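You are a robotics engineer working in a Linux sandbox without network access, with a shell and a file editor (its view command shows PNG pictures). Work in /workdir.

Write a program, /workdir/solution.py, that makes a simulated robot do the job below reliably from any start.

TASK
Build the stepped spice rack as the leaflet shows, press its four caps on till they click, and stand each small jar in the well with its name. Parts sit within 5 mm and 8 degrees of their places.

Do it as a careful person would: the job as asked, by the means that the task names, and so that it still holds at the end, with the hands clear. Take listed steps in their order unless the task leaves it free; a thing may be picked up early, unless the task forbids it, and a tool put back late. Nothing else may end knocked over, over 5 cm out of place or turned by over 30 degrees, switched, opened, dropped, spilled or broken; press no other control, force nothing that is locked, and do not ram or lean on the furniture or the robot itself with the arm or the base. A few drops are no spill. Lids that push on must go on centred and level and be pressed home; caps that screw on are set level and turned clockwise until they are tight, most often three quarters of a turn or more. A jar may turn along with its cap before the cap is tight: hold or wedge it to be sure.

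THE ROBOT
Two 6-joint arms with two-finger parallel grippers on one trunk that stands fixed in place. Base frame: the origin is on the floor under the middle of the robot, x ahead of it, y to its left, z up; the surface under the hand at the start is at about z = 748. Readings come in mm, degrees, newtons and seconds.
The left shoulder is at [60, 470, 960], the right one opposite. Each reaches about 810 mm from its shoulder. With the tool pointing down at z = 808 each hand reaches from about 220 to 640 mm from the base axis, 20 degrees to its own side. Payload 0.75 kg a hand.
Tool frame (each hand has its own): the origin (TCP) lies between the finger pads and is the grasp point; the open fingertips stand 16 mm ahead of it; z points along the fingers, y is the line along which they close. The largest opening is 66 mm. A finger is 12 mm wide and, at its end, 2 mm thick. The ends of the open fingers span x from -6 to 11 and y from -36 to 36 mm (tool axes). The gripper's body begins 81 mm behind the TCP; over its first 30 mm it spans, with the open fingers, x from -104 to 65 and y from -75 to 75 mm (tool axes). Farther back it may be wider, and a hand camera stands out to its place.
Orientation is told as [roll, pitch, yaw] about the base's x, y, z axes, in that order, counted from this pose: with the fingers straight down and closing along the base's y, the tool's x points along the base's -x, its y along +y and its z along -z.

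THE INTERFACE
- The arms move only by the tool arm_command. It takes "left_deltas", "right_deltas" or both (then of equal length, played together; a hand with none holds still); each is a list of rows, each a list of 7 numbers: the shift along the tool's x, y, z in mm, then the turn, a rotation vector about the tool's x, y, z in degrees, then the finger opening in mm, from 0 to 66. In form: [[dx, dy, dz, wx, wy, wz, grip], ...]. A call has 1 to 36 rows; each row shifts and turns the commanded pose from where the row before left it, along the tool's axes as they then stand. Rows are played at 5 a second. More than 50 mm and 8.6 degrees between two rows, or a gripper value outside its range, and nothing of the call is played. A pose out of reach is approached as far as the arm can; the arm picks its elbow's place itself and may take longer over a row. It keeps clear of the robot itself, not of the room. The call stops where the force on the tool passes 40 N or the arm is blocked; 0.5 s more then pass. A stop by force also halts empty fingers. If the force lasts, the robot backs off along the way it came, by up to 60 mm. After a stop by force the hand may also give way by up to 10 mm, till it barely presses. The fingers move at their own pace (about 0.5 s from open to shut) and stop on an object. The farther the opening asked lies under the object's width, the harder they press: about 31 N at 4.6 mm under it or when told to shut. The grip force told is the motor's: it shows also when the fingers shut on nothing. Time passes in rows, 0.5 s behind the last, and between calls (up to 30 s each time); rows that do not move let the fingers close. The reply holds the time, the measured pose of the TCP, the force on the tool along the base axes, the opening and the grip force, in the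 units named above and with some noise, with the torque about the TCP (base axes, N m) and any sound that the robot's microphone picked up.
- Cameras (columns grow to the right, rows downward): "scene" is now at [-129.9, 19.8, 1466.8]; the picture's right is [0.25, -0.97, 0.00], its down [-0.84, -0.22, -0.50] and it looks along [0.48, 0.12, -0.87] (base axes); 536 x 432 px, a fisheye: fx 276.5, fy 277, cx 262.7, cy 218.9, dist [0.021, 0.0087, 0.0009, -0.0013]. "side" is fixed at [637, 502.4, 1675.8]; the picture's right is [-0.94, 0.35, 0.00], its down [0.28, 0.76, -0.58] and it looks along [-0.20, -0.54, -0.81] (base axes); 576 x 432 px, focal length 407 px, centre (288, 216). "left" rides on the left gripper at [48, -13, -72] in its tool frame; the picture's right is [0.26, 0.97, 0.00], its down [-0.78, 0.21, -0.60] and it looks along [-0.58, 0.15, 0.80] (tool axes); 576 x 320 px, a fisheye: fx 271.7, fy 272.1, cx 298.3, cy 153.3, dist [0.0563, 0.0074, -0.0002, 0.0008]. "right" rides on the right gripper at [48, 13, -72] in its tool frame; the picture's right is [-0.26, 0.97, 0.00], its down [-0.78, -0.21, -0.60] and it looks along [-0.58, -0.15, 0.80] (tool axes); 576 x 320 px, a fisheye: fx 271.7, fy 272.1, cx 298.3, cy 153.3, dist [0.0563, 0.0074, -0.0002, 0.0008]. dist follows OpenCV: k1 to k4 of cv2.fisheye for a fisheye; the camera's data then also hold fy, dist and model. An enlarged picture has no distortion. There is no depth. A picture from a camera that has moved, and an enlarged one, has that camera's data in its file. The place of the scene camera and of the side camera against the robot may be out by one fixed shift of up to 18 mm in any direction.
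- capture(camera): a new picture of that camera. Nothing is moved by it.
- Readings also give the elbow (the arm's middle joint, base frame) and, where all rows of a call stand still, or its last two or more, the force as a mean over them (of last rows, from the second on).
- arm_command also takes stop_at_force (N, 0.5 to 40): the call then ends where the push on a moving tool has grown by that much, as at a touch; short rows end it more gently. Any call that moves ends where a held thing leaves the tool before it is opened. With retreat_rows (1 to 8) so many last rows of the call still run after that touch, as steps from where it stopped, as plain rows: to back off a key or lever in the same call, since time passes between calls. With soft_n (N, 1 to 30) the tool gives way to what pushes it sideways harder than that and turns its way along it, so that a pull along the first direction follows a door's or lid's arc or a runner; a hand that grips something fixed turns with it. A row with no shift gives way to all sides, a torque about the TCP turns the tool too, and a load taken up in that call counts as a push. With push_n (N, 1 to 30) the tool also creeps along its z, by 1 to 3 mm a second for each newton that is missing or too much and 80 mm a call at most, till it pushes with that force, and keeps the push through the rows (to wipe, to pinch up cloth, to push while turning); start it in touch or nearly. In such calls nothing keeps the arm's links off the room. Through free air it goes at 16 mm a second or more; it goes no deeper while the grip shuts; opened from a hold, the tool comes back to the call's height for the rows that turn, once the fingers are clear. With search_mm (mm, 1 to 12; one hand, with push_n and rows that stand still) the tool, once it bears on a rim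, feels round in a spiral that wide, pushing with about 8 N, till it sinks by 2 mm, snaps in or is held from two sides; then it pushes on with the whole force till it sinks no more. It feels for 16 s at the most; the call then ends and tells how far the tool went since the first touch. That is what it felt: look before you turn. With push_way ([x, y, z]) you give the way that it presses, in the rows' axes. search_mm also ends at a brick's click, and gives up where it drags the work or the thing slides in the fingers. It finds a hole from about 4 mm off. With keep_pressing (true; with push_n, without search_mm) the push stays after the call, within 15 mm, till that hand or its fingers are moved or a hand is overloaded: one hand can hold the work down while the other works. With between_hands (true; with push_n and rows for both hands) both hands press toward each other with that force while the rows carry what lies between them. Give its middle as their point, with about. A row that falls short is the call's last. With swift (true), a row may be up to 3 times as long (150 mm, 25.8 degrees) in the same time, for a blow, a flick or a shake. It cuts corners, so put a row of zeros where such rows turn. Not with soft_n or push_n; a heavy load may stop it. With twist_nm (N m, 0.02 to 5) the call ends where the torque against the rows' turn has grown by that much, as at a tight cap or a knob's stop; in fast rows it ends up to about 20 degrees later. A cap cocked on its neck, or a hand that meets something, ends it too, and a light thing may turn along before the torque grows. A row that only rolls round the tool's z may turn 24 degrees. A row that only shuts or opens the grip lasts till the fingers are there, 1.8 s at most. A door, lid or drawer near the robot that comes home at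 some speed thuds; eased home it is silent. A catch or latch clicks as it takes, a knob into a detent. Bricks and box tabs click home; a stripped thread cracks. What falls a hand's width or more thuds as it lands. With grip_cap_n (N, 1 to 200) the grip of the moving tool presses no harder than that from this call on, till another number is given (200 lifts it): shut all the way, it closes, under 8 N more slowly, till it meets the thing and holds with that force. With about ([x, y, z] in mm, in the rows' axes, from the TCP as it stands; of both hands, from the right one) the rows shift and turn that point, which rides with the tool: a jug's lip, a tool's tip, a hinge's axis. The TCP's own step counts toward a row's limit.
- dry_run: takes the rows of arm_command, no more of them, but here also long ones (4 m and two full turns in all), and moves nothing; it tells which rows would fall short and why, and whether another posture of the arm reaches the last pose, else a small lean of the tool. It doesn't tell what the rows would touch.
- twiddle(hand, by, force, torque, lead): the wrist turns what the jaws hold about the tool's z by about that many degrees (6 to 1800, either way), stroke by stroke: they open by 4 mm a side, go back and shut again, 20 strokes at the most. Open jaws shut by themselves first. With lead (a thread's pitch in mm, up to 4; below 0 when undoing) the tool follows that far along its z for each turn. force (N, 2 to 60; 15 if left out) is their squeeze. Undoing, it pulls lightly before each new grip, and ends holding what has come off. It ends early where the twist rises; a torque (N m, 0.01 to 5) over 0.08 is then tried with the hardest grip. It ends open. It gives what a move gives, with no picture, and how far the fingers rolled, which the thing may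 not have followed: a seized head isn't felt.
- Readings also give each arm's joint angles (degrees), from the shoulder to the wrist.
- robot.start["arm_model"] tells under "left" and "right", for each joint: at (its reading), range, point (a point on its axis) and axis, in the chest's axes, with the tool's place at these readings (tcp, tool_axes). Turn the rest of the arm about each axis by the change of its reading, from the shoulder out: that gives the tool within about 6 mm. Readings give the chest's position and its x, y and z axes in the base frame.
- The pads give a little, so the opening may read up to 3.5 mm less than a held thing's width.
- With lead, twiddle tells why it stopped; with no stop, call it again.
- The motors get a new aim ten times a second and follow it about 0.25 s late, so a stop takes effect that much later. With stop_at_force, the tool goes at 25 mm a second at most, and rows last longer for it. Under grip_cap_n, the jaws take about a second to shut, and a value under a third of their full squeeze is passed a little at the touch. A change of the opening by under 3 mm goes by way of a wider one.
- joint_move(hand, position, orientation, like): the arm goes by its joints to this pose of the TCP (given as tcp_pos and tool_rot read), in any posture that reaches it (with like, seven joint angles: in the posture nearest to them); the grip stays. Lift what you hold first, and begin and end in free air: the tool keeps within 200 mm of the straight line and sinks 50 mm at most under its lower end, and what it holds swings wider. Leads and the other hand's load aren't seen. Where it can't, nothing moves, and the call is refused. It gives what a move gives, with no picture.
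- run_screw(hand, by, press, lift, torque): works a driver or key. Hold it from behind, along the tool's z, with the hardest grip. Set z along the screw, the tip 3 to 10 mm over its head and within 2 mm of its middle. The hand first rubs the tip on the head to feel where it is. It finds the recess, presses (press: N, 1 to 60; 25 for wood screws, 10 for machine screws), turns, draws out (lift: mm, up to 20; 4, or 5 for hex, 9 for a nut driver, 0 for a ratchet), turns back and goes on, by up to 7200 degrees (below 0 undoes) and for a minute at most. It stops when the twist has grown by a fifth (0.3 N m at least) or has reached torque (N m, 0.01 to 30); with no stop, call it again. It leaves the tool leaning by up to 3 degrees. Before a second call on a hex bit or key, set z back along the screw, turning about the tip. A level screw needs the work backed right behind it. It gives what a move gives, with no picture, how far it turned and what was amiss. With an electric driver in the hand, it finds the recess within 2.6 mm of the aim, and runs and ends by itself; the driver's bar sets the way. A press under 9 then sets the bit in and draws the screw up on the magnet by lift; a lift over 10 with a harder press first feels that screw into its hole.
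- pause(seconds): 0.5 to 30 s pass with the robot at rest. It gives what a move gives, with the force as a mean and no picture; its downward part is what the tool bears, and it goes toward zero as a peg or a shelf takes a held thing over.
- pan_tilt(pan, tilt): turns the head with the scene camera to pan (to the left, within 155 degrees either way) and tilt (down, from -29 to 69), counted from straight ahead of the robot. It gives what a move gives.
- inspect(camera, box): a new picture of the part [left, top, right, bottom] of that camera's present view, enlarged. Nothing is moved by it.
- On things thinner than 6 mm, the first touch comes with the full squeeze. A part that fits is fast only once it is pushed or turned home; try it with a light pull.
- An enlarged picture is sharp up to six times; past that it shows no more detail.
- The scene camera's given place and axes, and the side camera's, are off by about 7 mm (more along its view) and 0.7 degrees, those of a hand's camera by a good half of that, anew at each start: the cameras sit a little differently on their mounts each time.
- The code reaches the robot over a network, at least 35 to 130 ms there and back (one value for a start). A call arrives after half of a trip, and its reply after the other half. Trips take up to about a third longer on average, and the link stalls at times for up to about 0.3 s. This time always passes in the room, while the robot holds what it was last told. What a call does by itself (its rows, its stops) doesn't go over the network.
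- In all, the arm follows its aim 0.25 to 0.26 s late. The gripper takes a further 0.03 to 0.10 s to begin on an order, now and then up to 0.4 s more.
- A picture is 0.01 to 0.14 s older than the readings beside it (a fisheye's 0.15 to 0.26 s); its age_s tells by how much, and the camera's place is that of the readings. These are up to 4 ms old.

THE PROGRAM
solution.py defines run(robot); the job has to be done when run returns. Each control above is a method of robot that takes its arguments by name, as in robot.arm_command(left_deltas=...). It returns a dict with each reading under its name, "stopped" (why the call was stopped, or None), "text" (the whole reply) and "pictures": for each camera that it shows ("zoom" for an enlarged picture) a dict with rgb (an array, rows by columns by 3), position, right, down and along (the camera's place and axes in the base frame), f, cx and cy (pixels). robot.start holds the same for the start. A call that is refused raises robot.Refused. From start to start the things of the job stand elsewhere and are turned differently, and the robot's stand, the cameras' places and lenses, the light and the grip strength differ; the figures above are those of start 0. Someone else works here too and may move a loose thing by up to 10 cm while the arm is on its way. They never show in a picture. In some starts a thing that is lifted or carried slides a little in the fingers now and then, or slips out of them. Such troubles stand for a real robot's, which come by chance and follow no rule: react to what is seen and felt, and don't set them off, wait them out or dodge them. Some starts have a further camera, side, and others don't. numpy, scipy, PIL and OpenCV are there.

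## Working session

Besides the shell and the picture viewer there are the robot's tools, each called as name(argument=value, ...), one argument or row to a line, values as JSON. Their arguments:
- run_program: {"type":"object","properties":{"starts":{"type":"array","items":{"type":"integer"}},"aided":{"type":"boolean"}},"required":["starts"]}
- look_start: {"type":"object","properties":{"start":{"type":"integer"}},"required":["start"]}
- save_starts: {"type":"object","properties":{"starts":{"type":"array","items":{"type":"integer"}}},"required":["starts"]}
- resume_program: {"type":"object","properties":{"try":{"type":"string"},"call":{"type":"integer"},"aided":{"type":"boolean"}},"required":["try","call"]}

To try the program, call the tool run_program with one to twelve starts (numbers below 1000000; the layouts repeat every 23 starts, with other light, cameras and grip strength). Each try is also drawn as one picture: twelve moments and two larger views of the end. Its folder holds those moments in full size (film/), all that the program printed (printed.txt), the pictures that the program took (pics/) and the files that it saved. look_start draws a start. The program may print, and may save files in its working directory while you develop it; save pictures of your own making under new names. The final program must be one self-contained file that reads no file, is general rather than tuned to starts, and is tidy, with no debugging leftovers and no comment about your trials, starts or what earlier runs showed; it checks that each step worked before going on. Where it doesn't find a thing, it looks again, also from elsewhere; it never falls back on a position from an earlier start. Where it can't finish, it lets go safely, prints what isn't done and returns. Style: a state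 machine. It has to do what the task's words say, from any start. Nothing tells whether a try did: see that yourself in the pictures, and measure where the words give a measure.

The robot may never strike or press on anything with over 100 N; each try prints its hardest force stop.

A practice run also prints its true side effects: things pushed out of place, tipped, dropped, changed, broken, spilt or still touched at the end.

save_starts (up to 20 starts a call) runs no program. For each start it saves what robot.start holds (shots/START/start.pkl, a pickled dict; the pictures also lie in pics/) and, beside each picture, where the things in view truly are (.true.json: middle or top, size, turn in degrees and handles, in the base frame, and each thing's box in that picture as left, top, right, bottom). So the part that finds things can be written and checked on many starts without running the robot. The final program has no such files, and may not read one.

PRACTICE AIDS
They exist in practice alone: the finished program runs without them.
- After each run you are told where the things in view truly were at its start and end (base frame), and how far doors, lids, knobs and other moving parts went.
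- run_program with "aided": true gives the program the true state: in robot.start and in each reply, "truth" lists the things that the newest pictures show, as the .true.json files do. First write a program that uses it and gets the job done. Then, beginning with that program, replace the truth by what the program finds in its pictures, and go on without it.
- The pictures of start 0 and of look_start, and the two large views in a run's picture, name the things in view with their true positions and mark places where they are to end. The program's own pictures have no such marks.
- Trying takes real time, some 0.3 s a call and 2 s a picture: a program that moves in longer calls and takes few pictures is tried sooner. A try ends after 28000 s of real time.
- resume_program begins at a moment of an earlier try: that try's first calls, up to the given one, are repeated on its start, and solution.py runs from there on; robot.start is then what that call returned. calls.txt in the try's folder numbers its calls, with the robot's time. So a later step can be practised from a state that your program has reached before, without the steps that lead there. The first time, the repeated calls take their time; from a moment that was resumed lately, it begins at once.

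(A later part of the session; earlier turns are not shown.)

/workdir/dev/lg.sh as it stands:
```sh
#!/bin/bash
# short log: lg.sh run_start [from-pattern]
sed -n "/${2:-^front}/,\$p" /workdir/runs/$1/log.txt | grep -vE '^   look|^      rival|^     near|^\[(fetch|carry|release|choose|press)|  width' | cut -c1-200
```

```bash
cd /workdir; bash dev/lg.sh 026_start62 | tail -120
```

```text
front [0.49 0.52]
missing {}
STEP left side cost 5.4 [('left', 606.0, 157.0)] grasp [11.  0. 59.] tilt 30
  before closing [ 0.3  -1.   -1.11 -0.3   0.13 -0.18]
[insert call 52 t 176 cpu 196 real 877]
      own 1.39 0.90 62 w0.81
  hover miss 0 [[-0.5, 0.6, -1.8], [-0.5, 1.0, -1.3]]
  felt [[1.5, 0.4, 4.5], [1.5, 0.5, 5.0]]
      own 1.37 0.96 46 w0.66
  IN? True [[0.8, -0.0, 4.6], [0.8, 0.2, 5.4]]
  sunk [[1.4, 0.2, 0.6], [1.4, 0.5, -0.6]]
[check call 61 t 195 cpu 202 real 928]
      own 1.38 0.88 156 w0.82
  STAYS [[-0.1, 0.6, -0.1], [-0.1, 0.2, -0.5]]
STEP right side cost 13.6 [('right', 488.0, -172.0), ('right', 603.0, -133.0)] grasp [20.  0. 58.] tilt 50
  before closing [ 1.5  -0.75  0.61  0.12 -0.04  0.06]
      own 1.25 0.87 97 w0.59
STEP right side cost 7.2 [('right', 603.0, -133.0)] grasp [-9.  0. 72.] tilt 40
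  before closing [ 1.14  0.01 -2.31 -0.06  0.24 -0.13]
[insert call 89 t 252 cpu 214 real 1029]
      own 1.26 0.90 56 w0.55
  hover miss 0 [[-0.3, -1.1, -0.5], [-0.3, -1.2, -0.5]]
  hover miss 0 [[-0.4, -0.7, -1.2], [-0.4, -0.4, -1.0]]
  felt [[0.9, -1.0, 5.5], [0.9, -0.9, 5.3]]
      own 1.29 0.90 37 w0.61
  IN? True [[-0.6, -0.1, 5.3], [-0.6, 0.0, 7.2]]
  sunk [[0.0, 0.1, -0.4], [0.0, -0.3, -0.7]]
[check call 99 t 271 cpu 218 real 1071]
      own 1.36 0.89 182 w0.74
  STAYS [[0.7, -0.1, -0.0], [0.7, 0.3, -0.8]]
[draw_near call 103 t 276 cpu 221 real 1084]
site [605.  12. 761.] {0.0: 66, 20.0: 62, 30.0: 33, 41.0: 24}
DRAW [-41.   0.   0.] [(np.float64(0.4444444444444444), array([11.,  0., 59.])), (np.float64(1.6522777237945383), array([-9.,  0., 72.]))]
  drawn [(array([-40.1,  -0.5,  -1.6]), 9.1), (array([-38.4,  -2.1,  -0.1]), 9.4)]
  rack [(1.0, [0.5, 1.2, 0.3]), (0.92, [1.5, 1.2, 0.3]), (0.91, [1.4, 1.2, 0.3])]
  left to go [-1.91 -0.22  0.  ] 0.08602291066794737
[draw_near call 119 t 327 cpu 235 real 1166]
STEP light shelf cost 6.6 [('left', 524.0, 12.0)] grasp [-0. 61. 21.] tilt 20
  before closing [ 0.36  0.32 -0.27  0.24 -0.38  0.04]
[insert call 127 t 347 cpu 238 real 1204]
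      own 1.52 0.99 302 w0.87
  hover miss 1 [[-0.7, 0.6, -0.9], [0.1, 0.6, -1.2]]
  felt [[1.1, -0.1, 15.3], [0.3, -0.1, 16.0]]
      own 1.51 0.98 302 w0.86
  IN? True [[0.3, -0.4, 15.7], [-0.4, -0.6, 15.3]]
  sunk [[0.7, 1.4, -0.8], [0.4, 1.2, -0.3]]
[check call 137 t 368 cpu 246 real 1269]
      own 1.59 1.00 297 w0.99
  STAYS [[-0.7, 0.2, -0.3], [-0.3, 0.9, -0.1]]
STEP dark shelf cost 16.9 [('left', 587.0, 12.0)] grasp [ -0. 101.  21.] tilt 20
  before closing [ 0.41 -0.54 -1.3  -0.14 -0.   -0.08]
[insert call 147 t 388 cpu 251 real 1303]
      own 0.50 0.31 102 w0.19
[insert call 150 t 394 cpu 255 real 1323]
      own 0.53 0.34 109 w0.19
[insert call 153 t 399 cpu 259 real 1343]
      own 0.65 0.39 129 w0.31
[recover call 155 t 399 cpu 262 real 1352]
  rack [(1.0, [0.1, 0.1, 0.0]), (0.93, [1.1, 0.2, 0.0]), (0.46, [69.1, -3.5, 1.5])]
      own 1.28 0.85 155 w0.67
   STOP arm_command stopped in row 2 (left hand): the force on the tool passed its limit at 54 N (the readings are from after the stop); the commanded pose is now the measured one
  BUMPED stopped in row 2 (left hand): the force on the tool passed its limit at 54 N (the readings are from after the stop); the commanded pose is now the measured one
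[recover call 162 t 416 cpu 265 real 1400]
  rack [(0.38, [2.1, -1.9, -2.0]), (0.29, [-115.6, 112.3, -0.7]), (0.3, [-115.9, 103.7, -0.6])]
      own 1.21 0.80 139 w0.63
   STOP arm_command stopped in row 3 (left hand): the force on the tool passed its limit at 45 N (the readings are from after the stop); the commanded pose is now the measured one
  BUMPED stopped in row 3 (left hand): the force on the tool passed its limit at 45 N (the readings are from after the stop); the commanded pose is now the measured one
[recover call 169 t 425 cpu 269 real 1434]
  rack [(0.39, [2.6, -4.3, -0.4]), (0.32, [-115.6, 110.9, -0.7]), (0.31, [-115.8, 102.4, -0.7])]
      own 1.21 0.81 140 w0.62
   STOP arm_command stopped in row 3 (left hand): the force on the tool passed its limit at 43 N (the readings are from after the stop); the commanded pose is now the measured one
  BUMPED stopped in row 3 (left hand): the force on the tool passed its limit at 43 N (the readings are from after the stop); the commanded pose is now the measured one
[recover call 176 t 434 cpu 273 real 1477]
  rack [(0.39, [2.9, -4.5, -0.1]), (0.31, [-115.5, 111.0, -0.7]), (0.3, [-115.8, 82.7, -0.6])]
      own 0.66 0.46 80 w0.21
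   STOP arm_command stopped in row 3 (left hand): the force on the tool passed its limit at 44 N (the readings are from after the stop); the commanded pose is now the measured one
  BUMPED stopped in row 3 (left hand): the force on the tool passed its limit at 44 N (the readings are from after the stop); the commanded pose is now the measured one
[recover call 183 t 443 cpu 276 real 1527]
  rack [(0.39, [2.0, -2.2, -1.4]), (0.32, [-115.4, 110.2, -0.7]), (0.32, [-115.6, 99.6, -0.7])]
      own 0.72 0.47 81 w0.31
   STOP arm_command stopped in row 3 (left hand): the force on the tool passed its limit at 46 N (the readings are from after the stop); the commanded pose is now the measured one
  BUMPED stopped in row 3 (left hand): the force on the tool passed its limit at 46 N (the readings are from after the stop); the commanded pose is now the measured one
[recover call 190 t 453 cpu 280 real 1580]
  rack [(0.4, [3.6, -4.0, -0.4]), (0.33, [-115.7, 98.8, -0.8]), (0.31, [-115.5, 111.8, -0.7])]
      own 0.61 0.41 72 w0.20
   STOP arm_command stopped in row 3 (left hand): the force on the tool passed its limit at 51 N (the readings are from after the stop); the commanded pose is now the measured one
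  BUMPED stopped in row 3 (left hand): the force on the tool passed its limit at 51 N (the readings are from after the stop); the commanded pose is now the measured one
[recover call 197 t 464 cpu 286 real 1633]
  rack [(0.39, [3.1, -4.4, -0.3]), (0.32, [-115.6, 99.4, -0.8]), (0.3, [-115.2, 117.7, -0.9])]
      own 0.60 0.41 70 w0.19
   STOP arm_command stopped in row 3 (left hand): the force on the tool passed its limit at 44 N (the readings are from after the stop); the commanded pose is now the measured one
  BUMPED stopped in row 3 (left hand): the force on the tool passed its limit at 44 N (the readings are from after the stop); the commanded pose is now the measured one
[recover call 204 t 474 cpu 290 real 1679]
  rack [(0.4, [1.7, -1.4, -1.9]), (0.32, [-115.5, 99.4, -0.8]), (0.3, [-115.1, 117.8, -0.8])]
      own 0.56 0.38 68 w0.17
   STOP arm_command stopped in row 3 (left hand): the force on the tool passed its limit at 51 N (the readings are from after the stop); the commanded pose is now the measured one
  BUMPED stopped in row 3 (left hand): the force on the tool passed its limit at 51 N (the readings are from after the stop); the commanded pose is now the measured one
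[recover call 211 t 484 cpu 295 real 1723]
[finish call 211 t 484 cpu 295 real 1723]
   STOP arm_command stopped in row 5 (left hand): the force on the tool passed its limit at 43 N (the readings are from after the stop); the commanded pose is now the measured one
```

View /workdir/runs/026_start62/film.png

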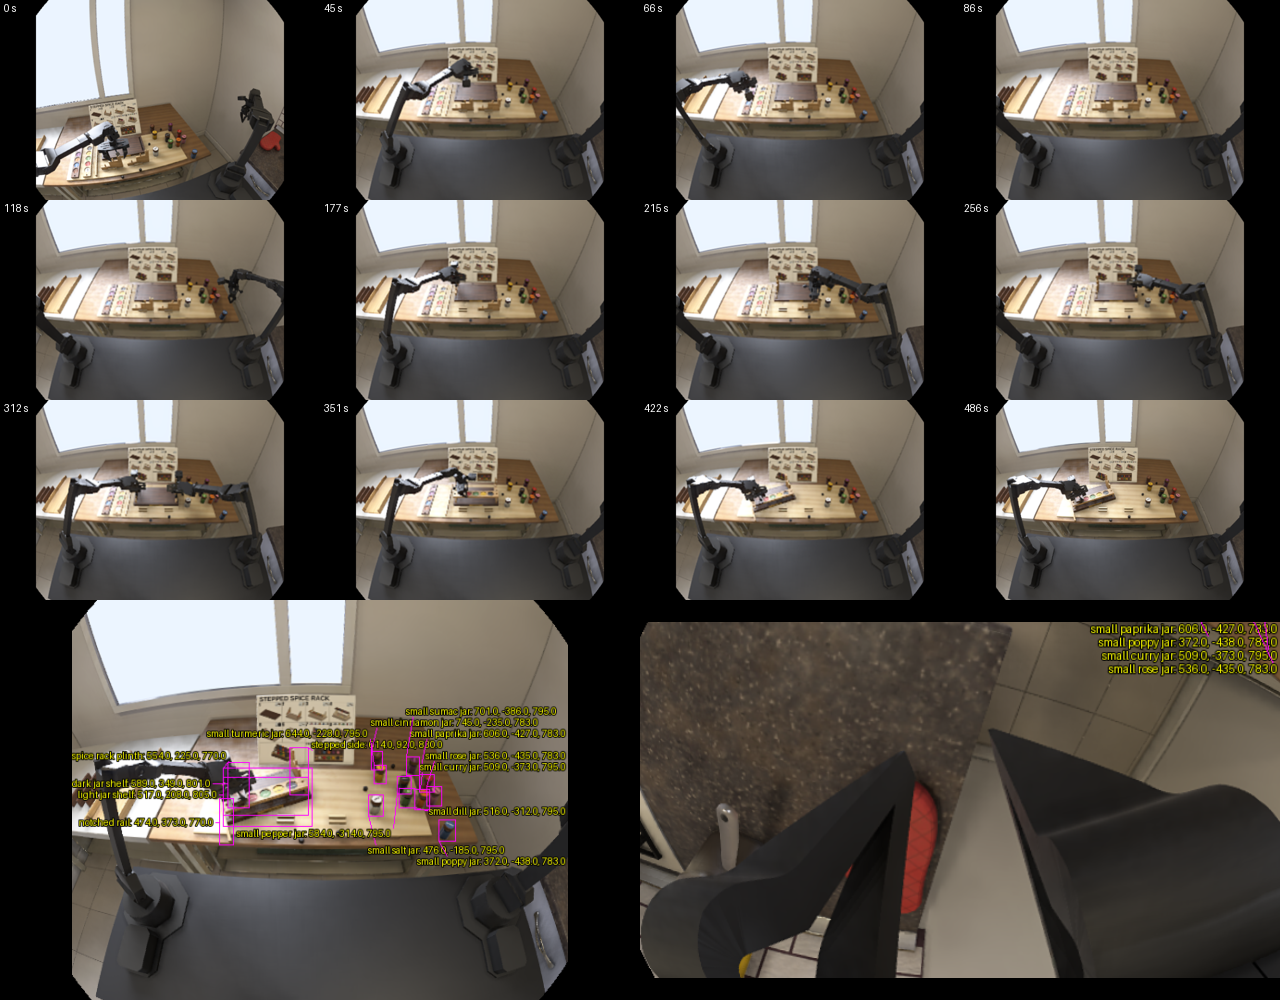

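```bash
cd /workdir; sed -n '/STEP dark shelf/,/BUMPED/p' runs/026_start62/log.txt | cut -c1-260; cat dev/mont.py | head -30
```

```text
STEP dark shelf cost 16.9 [('left', 587.0, 12.0)] grasp [ -0. 101.  21.] tilt 20
[fetch call 139 t 368 cpu 249 real 1277]
   look 35 sup 0.88 414 | dark shelf 0.95 261 w0.86 (-0.6 -0.6 1.1 0.1 0.1 0.1) | cam (0.3 -0.1 0.1 0.1 -0.2 0)
   look 36 sup 0.70 137 | dark shelf 0.75 127 w0.69 (-0.7 -0.5 -0.2 0 0 -0.2) | cam (-0.4 0.1 0.1 0.1 0.1 -0.1)
  before closing [ 0.41 -0.54 -1.3  -0.14 -0.   -0.08]
  width 55.6
[carry call 146 t 383 cpu 250 real 1296]
[insert call 147 t 388 cpu 251 real 1303]
      own 0.50 0.31 102 w0.19
      rival 0.46 0.34 111 w0.25 [3.0, -0.1, -3.0, 0.2, -0.2, 0.9]
      rival 0.50 0.39 122 w0.23 [2.2, 0.7, -15.7, 1.7, 0.4, 0.3]
      rival 0.44 0.36 116 w0.17 [2.4, 0.1, -16.2, 1.4, -0.8, 0.5]
      rival 0.44 0.37 122 w0.15 [1.6, 1.5, -19.6, -0.6, 2.0, -0.1]
      rival 0.36 0.29 93 w0.15 [0.7, -0.4, 9.2, -5.7, -0.0, -0.8]
      rival 0.42 0.33 105 w0.21 [-0.5, -0.1, 0.4, -0.3, -0.0, -0.4]
      rival 0.43 0.33 106 w0.21 [3.1, -0.7, -3.9, 1.6, 1.6, 1.6]
      rival 0.54 0.41 135 w0.27 [2.2, 2.8, -13.2, 10.7, -0.8, 0.7]
   look 37 sup 0.73 672 | dark shelf 0.41 134 w0.22 (0.5 0.3 1.6 0.3 0.6 -0.4) | plinth 0.90 391 w0.83 (-0.8 -1.5 0 0 0 0) | side 0.86 50 w0.82 (-0.1 0.9 0 1.2 0 -0.1) | side 0.83 54 w0.81 (0.1 0.4 0 2.6 0 -0.3) | cam (-0.6 0.4 0.1 -0.1 0.1 0.2)
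[insert call 150 t 394 cpu 255 real 1323]
      own 0.53 0.34 109 w0.19
      rival 0.44 0.36 115 w0.17 [-2.0, 2.8, -14.0, 3.5, 1.0, -0.8]
      rival 0.47 0.38 120 w0.19 [3.0, -1.1, -16.9, 2.6, -0.0, 2.2]
      rival 0.52 0.37 119 w0.29 [2.5, -1.2, -19.4, 3.6, 0.6, 1.0]
      rival 0.44 0.35 114 w0.18 [-4.3, -1.7, -27.1, 3.2, 1.7, -0.8]
      rival 0.39 0.31 102 w0.17 [1.3, -1.3, -0.5, 0.0, -0.6, 1.1]
      rival 0.48 0.38 126 w0.21 [3.2, 0.3, -19.6, 9.2, -2.4, 0.6]
      rival 0.47 0.40 129 w0.14 [-0.1, 2.1, -25.0, 11.9, 1.0, 2.0]
   look 38 sup 0.71 658 | dark shelf 0.34 109 w0.19 (0.2 2.0 -0.5 -1.0 0 -1.1) | plinth 0.93 395 w0.87 (-0.2 0.8 0 0 0 0) | side 0.89 51 w0.83 (0.4 0.7 0 -0.3 0 0) | side 0.85 45 w0.82 (0 -0.1 0 1.6 0 -0.1) | cam (-0.3 0.2 0.7 0 -0.1 0)
[insert call 153 t 399 cpu 259 real 1343]
      own 0.65 0.39 129 w0.31
      rival 0.52 0.40 130 w0.26 [1.2, -0.1, -1.9, -1.4, 0.1, -0.8]
      rival 0.55 0.40 131 w0.29 [-1.2, -0.7, -12.8, -0.9, 1.9, -1.7]
      rival 0.49 0.39 125 w0.22 [-1.2, -1.0, -13.0, -1.0, 1.7, -1.6]
      rival 0.50 0.36 118 w0.28 [-0.4, -0.0, 0.1, -1.9, 1.6, -1.4]
      rival 0.48 0.37 122 w0.21 [0.2, -0.1, -0.2, -0.0, 0.1, -0.0]
      rival 0.57 0.42 138 w0.30 [-1.5, 2.8, -10.1, 8.6, 0.6, -1.4]
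   look 39 sup 0.73 676 | dark shelf 0.39 129 w0.31 (-1.1 0.1 -0.2 2.9 -1.6 2.0) | plinth 0.92 400 w0.83 (0.1 0.1 0 0 0 0) | side 0.89 59 w0.69 (0.5 0.5 0 -0.5 0 0.1) | side 0.87 45 w0.85 (0.1 0 0 1.6 0 -0.1) | cam (-0.1 0.4 0.1 -0.1 -0.1 0)
[recover call 155 t 399 cpu 262 real 1352]
  rack [(1.0, [0.1, 0.1, 0.0]), (0.93, [1.1, 0.2, 0.0]), (0.46, [69.1, -3.5, 1.5])]
[carry call 158 t 405 cpu 264 real 1366]
      own 1.28 0.85 155 w0.67
      rival 1.18 0.85 155 w0.67 [0.0, 0.0, -0.0, -0.0, -0.0, -0.0]
      rival 1.20 0.86 156 w0.69 [-0.0, -0.0, 0.0, -0.0, -0.0, 0.0]
      rival 1.20 0.86 156 w0.69 [-0.0, -0.0, 0.0, -0.0, -0.0, 0.0]
      rival 1.17 0.86 157 w0.64 [-0.1, -0.1, 0.0, -0.1, -0.0, 0.0]
   look 40 sup 0.52 258 | dark shelf 0.85 155 w0.67 (0.4 0.1 2.2 -1.0 2.2 0.2) | cam (0.2 0 -1.5 0.2 0.2 0.2)
   STOP arm_command stopped in row 2 (left hand): the force on the tool passed its limit at 54 N (the readings are from after the stop); the commanded pose is now the measured one
  BUMPED stopped in row 2 (left hand): the force on the tool passed its limit at 54 N (the readings are from after the stop); the commanded pose is now the measured one
import sys,cv2,numpy as np
def mont(files,cols,out,scale=1.0,label=True):
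    ims=[cv2.imread(f) if isinstance(f,str) else f for f in files]
    ims=[cv2.resize(i,None,fx=scale,fy=scale,interpolation=cv2.INTER_CUBIC if scale>1 else cv2.INTER_AREA) for i in ims]
    h=max(i.shape[0] for i in ims);w=max(i.shape[1] for i in ims)
    rows=(len(ims)+cols-1)//cols
    M=np.zeros((rows*h,cols*w,3),np.uint8)
    for k,i in enumerate(ims):
        if label and isinstance(files[k],str):
            t=files[k].split('/'); t=t[-1][:-4]+(' '+t[-3][-10:] if len(t)>2 else '')
            cv2.putText(i,t,(2,12),0,0.45,(0,0,0),3);cv2.putText(i,t,(2,12),0,0.45,(0,255,255),1)
        M[k//cols*h:k//cols*h+i.shape[0],k%cols*w:k%cols*w+i.shape[1]]=i
    cv2.imwrite(out,M)
if __name__=='__main__':
    mont(sys.argv[4:],int(sys.argv[2]),sys.argv[1],float(sys.argv[3]))
```

```bash
cd /workdir; cat dev/parts/p70_planning.py dev/parts/p75_world.py
```

```text
# ----------------------------------------------------------------------------------------------
# Planning: where there is room, how a part can be held, and by which transfers it gets home
# ----------------------------------------------------------------------------------------------

JOINT_LOW = np.array([-120.0, -70.0, 15.0, -160.0, 8.0, -168.0])
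JOINT_HIGH = np.array([150.0, 67.0, 160.0, 160.0, 120.0, 168.0])
HOVER = {"side": 35.0, "shelf": 35.0, "rail": 35.0, "jar": 35.0, "cap": 30.0}
HAND_POINTS = np.vstack([box_points(low, high, 22.0) for low, high in HAND_BOXES])


def strain(q):
    """How awkward a posture is: 0 is easy, 3 is barely usable, infinite is out of reach."""
    spare = np.minimum(q - JOINT_LOW, JOINT_HIGH - q)
    cost = (np.maximum(1.0 - spare / (25.0, 20.0, 30.0, 30.0, 22.0, 20.0), 0.0) ** 2).sum(axis=-1)
    return np.where((spare > 0.0).all(axis=-1), 6.0 * cost, np.inf)


def body_points(shape, pitch=8.0):
    """Points on the solids of a shape."""
    points = [box_points(low, high, pitch) for low, high in shape.boxes]
    return np.vstack(points + shape.corners())


class Terrain:
    """The height of whatever stands on the bench, for keeping the hand clear of it."""

    STEP, LOW, HIGH = 2.0, np.array([60.0, -800.0]), np.array([1100.0, 800.0])

    def __init__(self, parts, floor=TABLE_TOP):
        self.height = np.full(self.cells(self.HIGH), floor, np.float32)
        solids = [place(part.frame, corners) for part in parts for corners in part.shape.corners()]
        for corners in sorted(solids, key=lambda points: points[:, 2].max()):
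            outline = cv2.convexHull(self.cells(corners)[:, ::-1].astype(np.int32))
            cv2.fillConvexPoly(self.height, outline, max(float(corners[:, 2].max()), floor))
        self.widened = {}

    def cells(self, points):
        return np.rint((points[..., :2] - self.LOW) / self.STEP).astype(int)

    def level(self, points, margin):
        """The greatest height within a margin around each point."""
        if margin not in self.widened:
            size = 2 * round(margin / self.STEP) + 1
            brush = cv2.getStructuringElement(cv2.MORPH_ELLIPSE, (size, size))
            self.widened[margin] = cv2.dilate(self.height, brush)
        cells = np.clip(self.cells(points), 0, np.array(self.height.shape) - 1)
        return self.widened[margin][cells[..., 0], cells[..., 1]]

    def gap(self, frames, points, margin):
        """For each frame, the least height of its points over the things within a margin."""
        world = points @ frames[:, :3, :3].transpose(0, 2, 1) + frames[:, None, :3, 3]
        return (world[..., 2] - self.level(world, margin)).min(axis=1)

    def finger_gap(self, tools, opening, margin):
        depths = (0, 5, 10, 16, 23, 31, 40, 50, 62, 76, 92)
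        return self.gap(tools, finger_points(opening, depths, 4).reshape(-1, 3), margin)

    def opening(self, tool, width):
        """The widest of a few openings around a width at which the fingers touch nothing."""
        for spare, margin in ((16.0, 4.0), (10.0, 2.0), (8.0, 0.0)):
            if self.finger_gap(tool[None], min(width + spare, FULL_OPENING), margin)[0] > -0.5:
                return min(width + spare, FULL_OPENING)
        return width + 5.0

    def arm_gap(self, arm, q, tools, margin):
        """As gap, for the gripper's body and the forearm."""
        wrists = tools[:, :3, 3] - WRIST_TO_TCP * tools[:, :3, 2]
        forearm = np.linspace(wrists, arm.linkage.elbow(q), 7)
        below = forearm[..., 2] - LINK_RADIUS - self.level(forearm, LINK_RADIUS)
        return np.minimum(self.gap(tools, HAND_POINTS, margin), below.min(axis=0))


class Grasp:
    """The tool's pose in a part's frame, the width between the fingers, and how poor a hold it is."""

    def __init__(self, tool, width, cost):
        self.tool, self.width, self.cost = tool, width, cost

    @classmethod
    def at(cls, point, axes, depth, width, cost):
        """The grasp whose fingertips reach a depth beyond a point."""
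        return cls(pose(point, axes) @ pose(depth * UP - FINGERTIP), width, cost)


def grasps_for(kind):
    """All ways to hold a part; the fingers always close across its own vertical."""
    found = []
    for tilt in range(-30, 61, 10):
        lean, dip = (tilt / 45.0) ** 2 + (tilt < 0) * 0.8, 5.7 * abs(math.sin(math.radians(tilt)))
        if kind == "side":
            found += [Grasp.at((x, 0, z), tool_axes(heading, tilt), 0.0, 10.0, lean + cost)
                      for heading in (0, 180)
                      for x, z, cost in ((15, 42, 0.0), (38, 50, 0.6), (-2, 56, 0.6), (63, 70, 2.0))]
        elif kind in ("shelf", "rail"):
            width, z = (56.0, 2.5) if kind == "shelf" else (10.0, 4.0)
            found += [Grasp.at((0, y, z + dip), tool_axes(heading, tilt), 0.0, width,
                               lean + (y / 75.0) ** 2)
                      for heading in (-90, 90) for y in range(-120, 121, 20)]
        elif kind == "jar":
            found.append(Grasp.at((0, 0, 62), tool_axes(0, tilt), 6.0, 2 * JAR_RADIUS, lean))
        else:
            found.append(Grasp.at((0, 0, 10.5), tool_axes(0, tilt), 5.0, 2 * CAP_RADIUS, lean))
    for tilt in (*range(-150, -29, 15), *range(30, 151, 15)):
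        if kind == "jar":
            found.append(Grasp.at((0, 0, 42), tool_axes(0, tilt), 8.0, 2 * JAR_RADIUS, 1.5))
        elif kind == "cap":
            found.append(Grasp.at((0, 0, 8.5), tool_axes(0, tilt), 3.0, 2 * CAP_RADIUS, 2.0))
    return [grasp for grasp in found
            if SHAPES[kind].distance(place(grasp.tool, HAND_POINTS)).min() > 9.0]


GRASPS = {kind: grasps_for(kind) for kind in HOVER}
TOUCHES = [Grasp(pose(axes=tool_axes(0, tilt)) @ pose(-FINGERTIP - (np.clip(tilt / 3, -5, 5), 0, 0)),
                 0.0, (tilt / 30.0) ** 2) for tilt in range(-30, 51, 10)]
SYMMETRIES = {kind: np.array([flat_pose(0, 0, 0, turn) for turn in range(0, 360, step)])
              for kind, step in (("side", 360), ("shelf", 360), ("rail", 180), ("jar", 10),
                                 ("cap", 15))}


class Transfer:
    """One arm takes a part at one pose and puts it down at another."""

    def __init__(self, arm, grasp, start, end, final, cost):
        self.arm, self.grasp, self.start, self.end = arm, grasp, start, end
        self.final, self.cost = final, cost


class Planner:
    """Finds the cheapest chain of transfers for one part, by way of free places on the bench."""

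    TRANSFER, CARE, HOPE, LONGEST = 5.0, 2.0, 0.6, 4

    def __init__(self, arms, part, others, grasps=None):
        self.arms, self.part, self.others = arms, part, others
        self.board = next(other for other in others if other.kind == "board")
        self.terrain = Terrain(others)
        self.grasps = grasps or GRASPS[part.kind]

    def rate(self, arm, frame):
        """The cost of holding the part at this pose: a row for each symmetry, a column a grasp."""
        kind = self.part.kind
        tools = (frame @ SYMMETRIES[kind])[:, None] @ np.array([g.tool for g in self.grasps])
        cost = np.full(tools.shape[:2], np.inf)
        usable = (tools[..., 2, 2] < -0.42) & (np.abs(tools[..., 2, 1]) < 0.3)
        tools = tools[usable]
        q = arm.calibration.rough_joints(tools)
        raised = arm.calibration.rough_joints(pose(HOVER[kind] * UP) @ tools)
        costs = strain(q) + 0.25 * strain(raised) + 4.0 * tools[:, 2, 1] ** 2
        usable[usable] = reached = np.isfinite(costs)
        tools, q, costs = tools[reached], q[reached], costs[reached]
        if len(tools):
            opening, terrain = self.grasps[0].width + 4.0, self.terrain
            costs[terrain.finger_gap(tools, opening, 0.0) < -0.5] = np.inf
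            costs[terrain.arm_gap(arm, q, tools, 8.0) < 4.0] = np.inf
            for margin in (2.0, 4.0, 8.0):
                costs += 3.0 / margin * (terrain.finger_gap(tools, opening, margin) < -0.5)
            cost[usable] = costs + 1.0 * (terrain.arm_gap(arm, q, tools, 18.0) < 10.0)
        return cost

    def easiest(self, frames):
        """The easiest way to have a hand on the part at one of these poses, or None."""
        best = None
        own = np.array([grasp.cost for grasp in self.grasps])
        for (rank, frame), arm in itertools.product(enumerate(frames), self.arms):
            if best and best.cost < 0.02 * rank:
                break
            costs = self.rate(arm, frame) + own + 0.02 * rank
            spin, grasp = np.unravel_index(costs.argmin(), costs.shape)
            if costs.min() < (best.cost if best else np.inf):
                spun = frame @ SYMMETRIES[self.part.kind][spin]
                best = Transfer(arm, self.grasps[grasp], spun, spun, False, costs.min())
        return best

    def free_places(self, reserved=()):
        """Poses in which the part would rest on the board or the table with room around it."""
        kind = self.part.kind
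        rests = [flat_pose(0, 0, 0, yaw) for yaw in ([0] if self.part.round else range(0, 360, 30))]
        pitch = 25.0 if self.part.round else 40.0
        if self.part.round and not self.part.upright:
            low, high = self.part.shape.bounds()
            lying = pose((-high[2] / 2, 0, high[0]), rotation((0, 90, 0)))
            rests += [flat_pose(0, 0, 0, yaw) @ lying for yaw in range(0, 360, 45)]
            pitch = 55.0
        ticks = [np.arange(low + 25.0, high - 25.0, pitch) for low, high in zip(TABLE_LOW, TABLE_HIGH)]
        spots = place(self.board.frame, [(x, y, 0.0) for x, y in itertools.product(*ticks)])
        spots[:, 2] = level_under(self.board, spots)
        frames = np.array([shifted(rest, spot) for spot in spots for rest in rests])
        points = body_points(self.part.shape, 12.0)
        world = points @ frames[:, :3, :3].transpose(0, 2, 1) + frames[:, None, :3, 3]
        floor = world[..., 2].min(axis=1, keepdims=True)
        local = place(inverse(self.board.frame), world)[..., :2]
        free = ((local > TABLE_LOW + 10.0) & (local < TABLE_HIGH - 10.0)).all(axis=(1, 2))
        free &= (Terrain([*self.others, *reserved]).level(world, 8.0) < floor + 2.5).all(axis=1)
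        borne = level_under(self.board, world) > floor - 2.5
        free &= borne.mean(axis=1) > (0.99 if kind != "shelf" else 0.8)
        return list(frames[free])

    def put_down(self):
        """A transfer to a near place for a held part, which ends before the fingers touch down."""
        grasp = self.grasps[0]
        tips = place(grasp.tool, finger_points(grasp.width, (0.0, 16.0), 4).reshape(-1, 3))
        places = sorted(self.free_places(), key=lambda f: length(f[:3, 3] - self.part.position))
        lowest = [place(frame, tips)[:, 2].min() - level_under(self.board, frame[:3, 3])
                  for frame in places]
        return self.easiest([shifted(frame, max(1.0 - height, 0.0) * UP)
                             for frame, height in zip(places, lowest)])

    def route(self, goal=None, reserved=()):
        """Transfers to the goal, or without one to any free place; None if there are none."""
        places = [self.part.frame] + ([goal] if goal is not None else [])
        rated = {}
        if goal is not None:
            direct = self.cheapest(places, rated, True)
            if direct and direct[0].cost < 2 * self.TRANSFER + 3.0:
                return direct
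        places += self.free_places(reserved)
        return self.cheapest(places, rated, goal is not None) if len(places) > 1 else None

    def cheapest(self, places, rated, to_goal):
        """Shortest paths over hoped-for costs, which are worked out as paths come to use them."""
        own = np.array([grasp.cost for grasp in self.grasps])
        spots = np.array([place(frame, self.part.shape.middle) for frame in places])
        costs = np.empty((len(self.arms), len(places), len(own)))
        for hand, arm in enumerate(self.arms):
            away = np.linalg.norm(spots - arm.linkage.shoulder, axis=1)
            hope = self.HOPE + np.maximum(away - 560.0, 0.0) / 60.0 + np.where(away > 900, np.inf, 0)
            costs[hand] = hope[:, None]
        ends = [1] if to_goal else range(1, len(places))
        detour = np.linalg.norm(spots[:, None] - spots[:1 + to_goal], axis=2).sum(axis=1) / 400.0
        detour[:1 + to_goal] = 0.0
        wanted = [(hand, spot) for hand in range(len(self.arms)) for spot in (0, ends[0])]
        while True:
            for hand, spot in wanted:
                if (hand, spot) not in rated:
                    care = self.CARE if to_goal and spot == 1 else 1.0
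                    rated[hand, spot] = care * self.rate(self.arms[hand], places[spot])
                costs[hand, spot] = rated[hand, spot].min(axis=0)
            best = np.r_[0.0, np.full(len(places) - 1, np.inf)]
            legs, finishes = [], []
            for _ in range(self.LONGEST):
                taken = best[:, None] + costs
                holding = taken.min(axis=1) + own + self.TRANSFER
                put = (holding[:, None] + costs).transpose(1, 0, 2).reshape(len(places), -1)
                legs.append((taken.argmin(axis=1), put.argmin(axis=1)))
                best = put.min(axis=1) + detour
                finishes.append(best[ends])
            count, end = np.unravel_index(np.argmin(finishes), np.shape(finishes))
            total, spot, steps = finishes[count][end], ends[end], []
            if not np.isfinite(total):
                return None
            for sources, choices in legs[count::-1]:
                hand, grasp = divmod(choices[spot], len(own))
                steps.insert(0, (hand, grasp, sources[hand, grasp], spot))
                spot = sources[hand, grasp]
            wanted = [(hand, spot) for hand, _, *spots in steps for spot in spots
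                      if (hand, spot) not in rated or costs[hand, spot, 0] != rated[hand, spot][:, 0].min()]
            if not wanted:
                break
        symmetries = SYMMETRIES[self.part.kind]
        return [Transfer(self.arms[hand], self.grasps[grasp],
                         *(places[spot] @ symmetries[rated[hand, spot][:, grasp].argmin()]
                           for spot in (start, end)), to_goal and end == 1, total)
                for hand, grasp, start, end in steps]
# ----------------------------------------------------------------------------------------------
# What is known of the bench, kept up to date by looking
# ----------------------------------------------------------------------------------------------

class Head:
    """The scene camera, which stays turned to the bench."""

    def __init__(self, robot):
        self.robot = robot
        robot.call("pan_tilt", pan=0.0, tilt=48.0)
        self.wide = View(robot.call("capture", camera="scene")["pictures"]["scene"])
        self.correction = np.eye(4)

    def enlarged(self, centre, half):
        """An enlarged picture of a square that lies within the camera's view."""
        size = np.array([self.wide.width, self.wide.height])
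        half = int(np.clip(half, size[0] / 12.0, size[1] / 2.0))
< truncated lines 281-290 >
... * self.wide.focal[0] / length(part.middle - self.wide.position)
        return self.enlarged(self.wide.project(part.middle), half)

    def tiles(self, columns=5, rows=2):
        """Enlarged pictures that together cover the bench."""
        pixels = self.wide.project(box_points((*BENCH_LOW + 30.0, TABLE_TOP),
                                              (*BENCH_HIGH - 20.0, TABLE_TOP + 80.0), 150.0))
        low, high = pixels.min(axis=0), pixels.max(axis=0)
        half = 0.55 * max((high - low) / (columns, rows))
        return [self.enlarged((u, v), half) for v in np.linspace(low[1] + half, high[1] - half, rows)
                for u in np.linspace(low[0] + half, high[0] - half, columns)]

    def correct(self, view):
        self.correction = view.frame @ inverse(view.told)
        self.wide.frame = self.correction @ self.wide.told


class World:
    """The arms, the cameras and the parts whose places are known."""

    PICTURE_DELAY = 0.5

    def __init__(self, robot):
        self.robot = Listener(robot)
        self.arms = [Arm(self.robot, hand) for hand in HANDS]
        self.head = None
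        self.parts = []
        stand = Shape().box((-300, -650, 0), (185, 650, 835))
        for arm in self.arms:
            stand.drum(*arm.linkage.shoulder[:2], 110.0, 835, 1020)
        self.stand = Part("robot", np.eye(4), shape=stand)

    def one(self, kind):
        return next(part for part in self.parts if part.kind == kind)

    def rack(self):
        """The plinth, then all that is mounted on it."""
        return sorted((part for part in self.parts if part.mounted),
                      key=lambda part: part.kind != "plinth")

    def loose(self):
        held = [arm.held for arm in self.arms]
        return [part for part in self.parts
                if part.kind in HOVER and not part.mounted and part not in held]

    def neighbours(self, part, point):
        return [other for other in self.loose() if other is not part
                and other.shape.distance(place(inverse(other.frame), [point]))[0] < 70.0]

    def obstacles(self, *left_out):
        return [part for part in self.parts if part not in left_out] + [self.stand]

    def missing(self, kind):
        """The names of the parts of a kind whose places are not known."""
        names = list(STOCK[kind])
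        for part in self.parts:
            if part.kind == kind:
                names.remove(part.name)
        return names

    # Pictures

    def screened(self, views):
        screens = [screen for arm in self.arms for screen in arm.screens()]
        for view in views:
            view.screens = screens
        return views

    def hand_view(self, arm):
        """A picture of the hand camera at its calibrated pose."""
        time.sleep(self.PICTURE_DELAY)
        calibration = arm.calibration
        reply = self.robot.call("capture", camera=arm.hand)
        view = View(reply["pictures"][arm.hand])
        arm.q = arm.linkage.solve(view.told @ inverse(calibration.mount))
        view.frame = calibration.camera(arm.tool)
        unsure = math.sqrt(calibration.covariance.diagonal()[calibration.MOUNT][:3].max())
        view.screens = [(Body(gripper_shape(arm.width, HAND_BOXES[:1]), arm.tool), 0.4 + unsure)]
        if arm.held:
            arm.held.frame = arm.load
        return view

    def look(self, arm, doubts=(), head=None, rivals=()):
        """Measures the hand camera's pose together with those of some parts.

        Each doubt is a group of parts, the spread of its pose and the centre of its turns; head is
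        a part that the head camera is to show too; rivals are other poses that the first doubted
        part may be in. Returns the fit, or None if the pictures do not bear the scene out.
        """
        view = self.hand_view(arm)
        zooms = self.screened([self.head.zoom(head)]) if head else []
        prior = arm.calibration.doubt(arm.q)
        unsure = np.trace(prior[:3, :3]) > 25.0
        riding = [view, view.screens[0][0]] + ([arm.held] if arm.held else [])
        near = [part for part in self.parts if part.kind != "leaflet"
                and (length(part.middle - view.position) < 520.0 or part.kind == "board")]
        near += [part for group, *_ in doubts for part in group if part not in near]
        before = {thing: thing.frame for thing in riding + zooms + near}

        def fitted(frames):
            restore(frames)
            unknowns = [Unknown(*doubt) for doubt in doubts]
            unknowns.append(Unknown(riding, np.linalg.cholesky(prior)))
            unknowns += [Unknown(zoom, spread(0.5)) for zoom in zooms]
            return Fit([view] + zooms, near, unknowns).run(*((4000, 8) if unsure else (800, 1)))

        fit = fitted(before)
        if rivals:
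            unknown, part = fit.unknowns[0], doubts[0][0][0]
            if not part.round or fit.merit(unknown) < 1.1:
                frame = fit.better_pose(unknown, rivals)
                fit = fit if frame is None else fitted({**before, part: frame})
        fit.doubted = [unknown.members for unknown in fit.unknowns[:len(doubts)]
                       if not fit.bears_out(unknown)]
        share, count = fit.support()
        self.shown(fit)  # DEV
        if share < (0.65 if unsure else 0.5) or count < (12 if doubts else 25):
            restore(before)
            return None
        for unknown in fit.unknowns:
            if unknown.members in fit.doubted:
                fit.drop(unknown)
        covariance = fit.unknowns[len(doubts)].covariance
        arm.calibration.learn(arm.q, view.frame, np.linalg.inv(covariance) - np.linalg.inv(prior))
        if arm.held and [arm.held] not in fit.doubted:
            arm.grasp = inverse(arm.held.frame) @ arm.tool
        return fit

    def follow_rack(self, views):
        """Finds the rack anew in pictures of the head camera; tells whether it had been moved."""
        rack, was = self.rack(), self.one("plinth").frame
        others = [part for part in self.parts if not part.mounted]
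        rests = [flat_pose(0, 0, BOARD_TOP, yaw_of(was) + turn) for turn in range(-40, 41, 2)]
        plan = Plan(views, was[:2, 3] - 380.0, was[:2, 3] + 380.0)
        found = []
        for frame in [was, *plan.search(SHAPES["plinth"], rests, was[:2, 3] - 120.0,
                                        was[:2, 3] + 120.0, 4, pieces=80)]:
            restore({part: frame @ part.seated for part in rack})
            fit = Fit(views, rack, [Unknown(rack, spread((2.5, 2.5, 0), (0, 0, 0.8)))], others)
            found.append((fit.run(400).support()[0] + 0.08 * (frame is was), rack[0].frame))
        share, frame = max(found, key=lambda entry: entry[0])
        log("  rack", [(round(s, 2), twist_between(was, f)[[0, 1, 5]].round(1).tolist()) for s, f in found[:3]])
        frame = frame if share > 0.45 else was
        restore({part: frame @ part.seated for part in rack})
        return np.abs(twist_between(was, frame) * (1, 1, 1, 3, 3, 3)).max() > 3.5

    def refresh(self, views, parts):
        """Corrects parts by calibrated views; forgets and returns those that have gone."""
        gone = []
        for part in parts:
            unknown = Unknown(*part.doubt((2.5, 2.5, 0.0), (0.0, 0.0, 1.5)))
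            fit = Fit(views, [part], [unknown], self.parts).run(200)
            log("     near %s %.2f of %d" % (part.name, fit.support()[0], len(fit.matched)), unknown.twist[[0, 1, 5]])
            if not fit.bears_out(unknown):
                fit.drop(unknown)
                if len(fit.matched) > 20 and fit.support()[0] < 0.25:
                    gone.append(part)
        self.parts = [part for part in self.parts if part not in gone]
        return gone

    def shown(self, fit):  # DEV
        pass  # DEV

    # Moving about

    def clearance(self, arm, terrain, path, margin, opening):
        """The least height of the hand and its load over the things near a path of postures."""
        tools = np.array([arm.calibration.tool(q) for q in path])
        gaps = [terrain.finger_gap(tools, opening, margin), terrain.arm_gap(arm, path, tools, margin)]
        if arm.held:
            points = place(inverse(arm.grasp), body_points(arm.held.shape, 14.0))
            gaps.append(terrain.gap(tools, points, margin))
        return np.min(gaps)

    def transit(self, arm, goal, opening=None):
        """Takes one hand to a posture, with the other out of its way."""
        self.park(arm)
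        self.move(arm, goal, opening)

    def move(self, arm, goal, opening=None):
        """Goes up as far as needed, across with a new opening, and down."""
        terrain = Terrain(self.obstacles(arm.held), floor=BOARD_TOP + JAR_HEIGHT - 10.0)
        rises = (15.0, 35.0, 55.0, 80.0, 115.0, 155.0, 200.0, 260.0)
        ups, downs = (list(itertools.takewhile(
            lambda q: np.isfinite(q).all(),
            [end] + [arm.lifted(arm.calibration.tool(end), rise) for rise in rises]))
            for end in (arm.q, goal))
        best = (0.0, None, None)
        for up, down in sorted(itertools.product(range(len(ups)), range(len(downs))), key=sum):
            steps = math.ceil(np.abs(downs[down] - ups[up]).max() / 3.0) + 2
            room = self.clearance(arm, terrain, np.linspace(ups[up], downs[down], steps), 22.0,
                                  max(arm.width, opening or 0.0))
            if room > best[0]:
                best = room, ups[1:up + 1], downs[down::-1]
            if room > 18.0:
                break
        room, climb, descent = best
        if room < 18: log("   transit room %.0f" % room)  # DEV
        if descent is None:
            raise Bumped("no free way")
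        if opening is not None and abs(opening - arm.opening) > 0.5:
            if climb:
                arm.travel(climb)
            climb, arm.opening = [], opening
        arm.travel(climb + descent)

    def park(self, *busy):
        for arm in self.arms:
            if arm not in busy and not arm.parked:
                self.move(arm, arm.parking)

    def touch(self, points, part):
        """The easiest way to set shut fingertips on one of these points of a part, or None."""
        frames = [pose(point) for point in points]
        planner = Planner(self.arms, Part("cap", frames[0]), self.obstacles(part), TOUCHES)
        return planner.easiest(frames)

    def visit(self, arm, spot, number, facing):
        """Takes the hand camera to one of its viewpoints, if it can to one along a direction."""
        options = self.viewpoints(arm, spot, 190.0) or self.viewpoints(arm, spot)
        sights = [arm.calibration.camera(arm.calibration.tool(q))[:3, 2] for q in options]
        square = np.abs(np.reshape(sights, (-1, 3)) @ facing)
        options = [q for q, share in zip(options, square) if share >= 0.75 * square.max()]
        if options:
            self.transit(arm, options[round(0.382 * number * len(options)) % len(options)],
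                         FULL_OPENING)
        return bool(options)

    def viewpoints(self, arm, spot, distance=260.0):
        """Easy postures, clear of everything, from which the hand camera looks at a spot."""
        mount = arm.calibration.mount
        tools = np.array([pose(spot, axes) @ pose(-mount[:3, 3] - distance * mount[:3, 2])
                          for axes in (tool_axes(heading, tilt) for heading in range(-180, 180, 30)
                                       for tilt in (-30, -10, 10, 30))])
        q = arm.calibration.rough_joints(tools)
        easy = strain(q) < 1.5
        q, tools, terrain = q[easy], tools[easy], Terrain(self.obstacles(arm.held))
        if not len(q):
            return []
        room = np.minimum(terrain.finger_gap(tools, FULL_OPENING, 40.0),
                          terrain.arm_gap(arm, q, tools, 40.0))
        return list(q[(room > 30.0) & (tools[:, 2, 3] > BOARD_TOP + 130.0)])

    # Finding things

    def survey(self):
        """Parks the arms and finds the board and all that the head camera can see on it."""
        for arm in self.arms:
            arm.swing(arm.parking)
        self.head = Head(self.robot)
        views = self.screened(self.head.tiles())
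        board = find_board(views)
        if board is None:
            return None
        self.head.correct(views[0])
        self.parts = [board]
        self.discover(views)
        return views

    def discover(self, views, witnesses=(), low=BENCH_LOW, high=BENCH_HIGH):
        """Searches pictures from one place for the parts that are missing."""
        kinds = [kind for kind in STOCK if self.missing(kind)]
        if kinds:
            finder = Finder(views, self.parts, witnesses, low, high)
            for kind in kinds:
                self.parts += finder.find(kind, self.missing(kind))

    def review(self, views, witnesses=()):
        """Tests the loose parts against pictures, and forgets those that are not borne out."""
        loose = self.loose()
        self.parts = [part for part in self.parts if part not in loose]
        finder = Finder(views, self.parts, witnesses)
        for kind in HOVER:
            candidates = [twin for part in loose if part.kind == kind
                          for twin in finder.levels(kind, part.frame)]
            self.parts += finder.choose(candidates, self.missing(kind))

    def sift(self, views, witnesses):
        """Searches the ground under each hand view for the parts that are missing."""
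        for view in views:
            ahead = view.frame[:3, 2]
            centre = view.position + ahead * (BOARD_TOP - view.position[2]) / ahead[2]
            self.discover([view], witnesses, centre[:2] - 200.0, centre[:2] + 200.0)

    def find_front(self, views):
        """Turns the plinth's frame so that its FRONT label faces -x; tells if that is sure."""
        plinth = self.one("plinth")
        turned = plinth.frame @ flat_pose(0, 0, 0, 180)
        votes = [way * (contrast - 0.38) for view in views
                 for way, frame in ((1, plinth.frame), (-1, turned))
                 if (contrast := label_contrast(view, frame, self.parts)) is not None]
        log("front", np.round(votes, 2))
        if sum(votes) < 0.0:
            plinth.frame = turned
        if abs(sum(votes)) > 0.1:
            plinth.seated = np.eye(4)
        return plinth.mounted

    def calibrate(self, arm, spots):
        """Looks at each spot from the posture that teaches most about the arm."""
        views = []
        for spot in spots:
            options = self.viewpoints(arm, spot)
            if options:
                self.transit(arm, max(options, key=lambda q: np.linalg.slogdet(
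                    arm.calibration.doubt(q))[1] - 0.006 * np.abs(q - arm.q).max()), FULL_OPENING)
                fit = self.look(arm)
                if fit:
                    views.append(fit.views[0])
        return views


def restore(frames):
    for thing, frame in frames.items():
        thing.frame = frame
```

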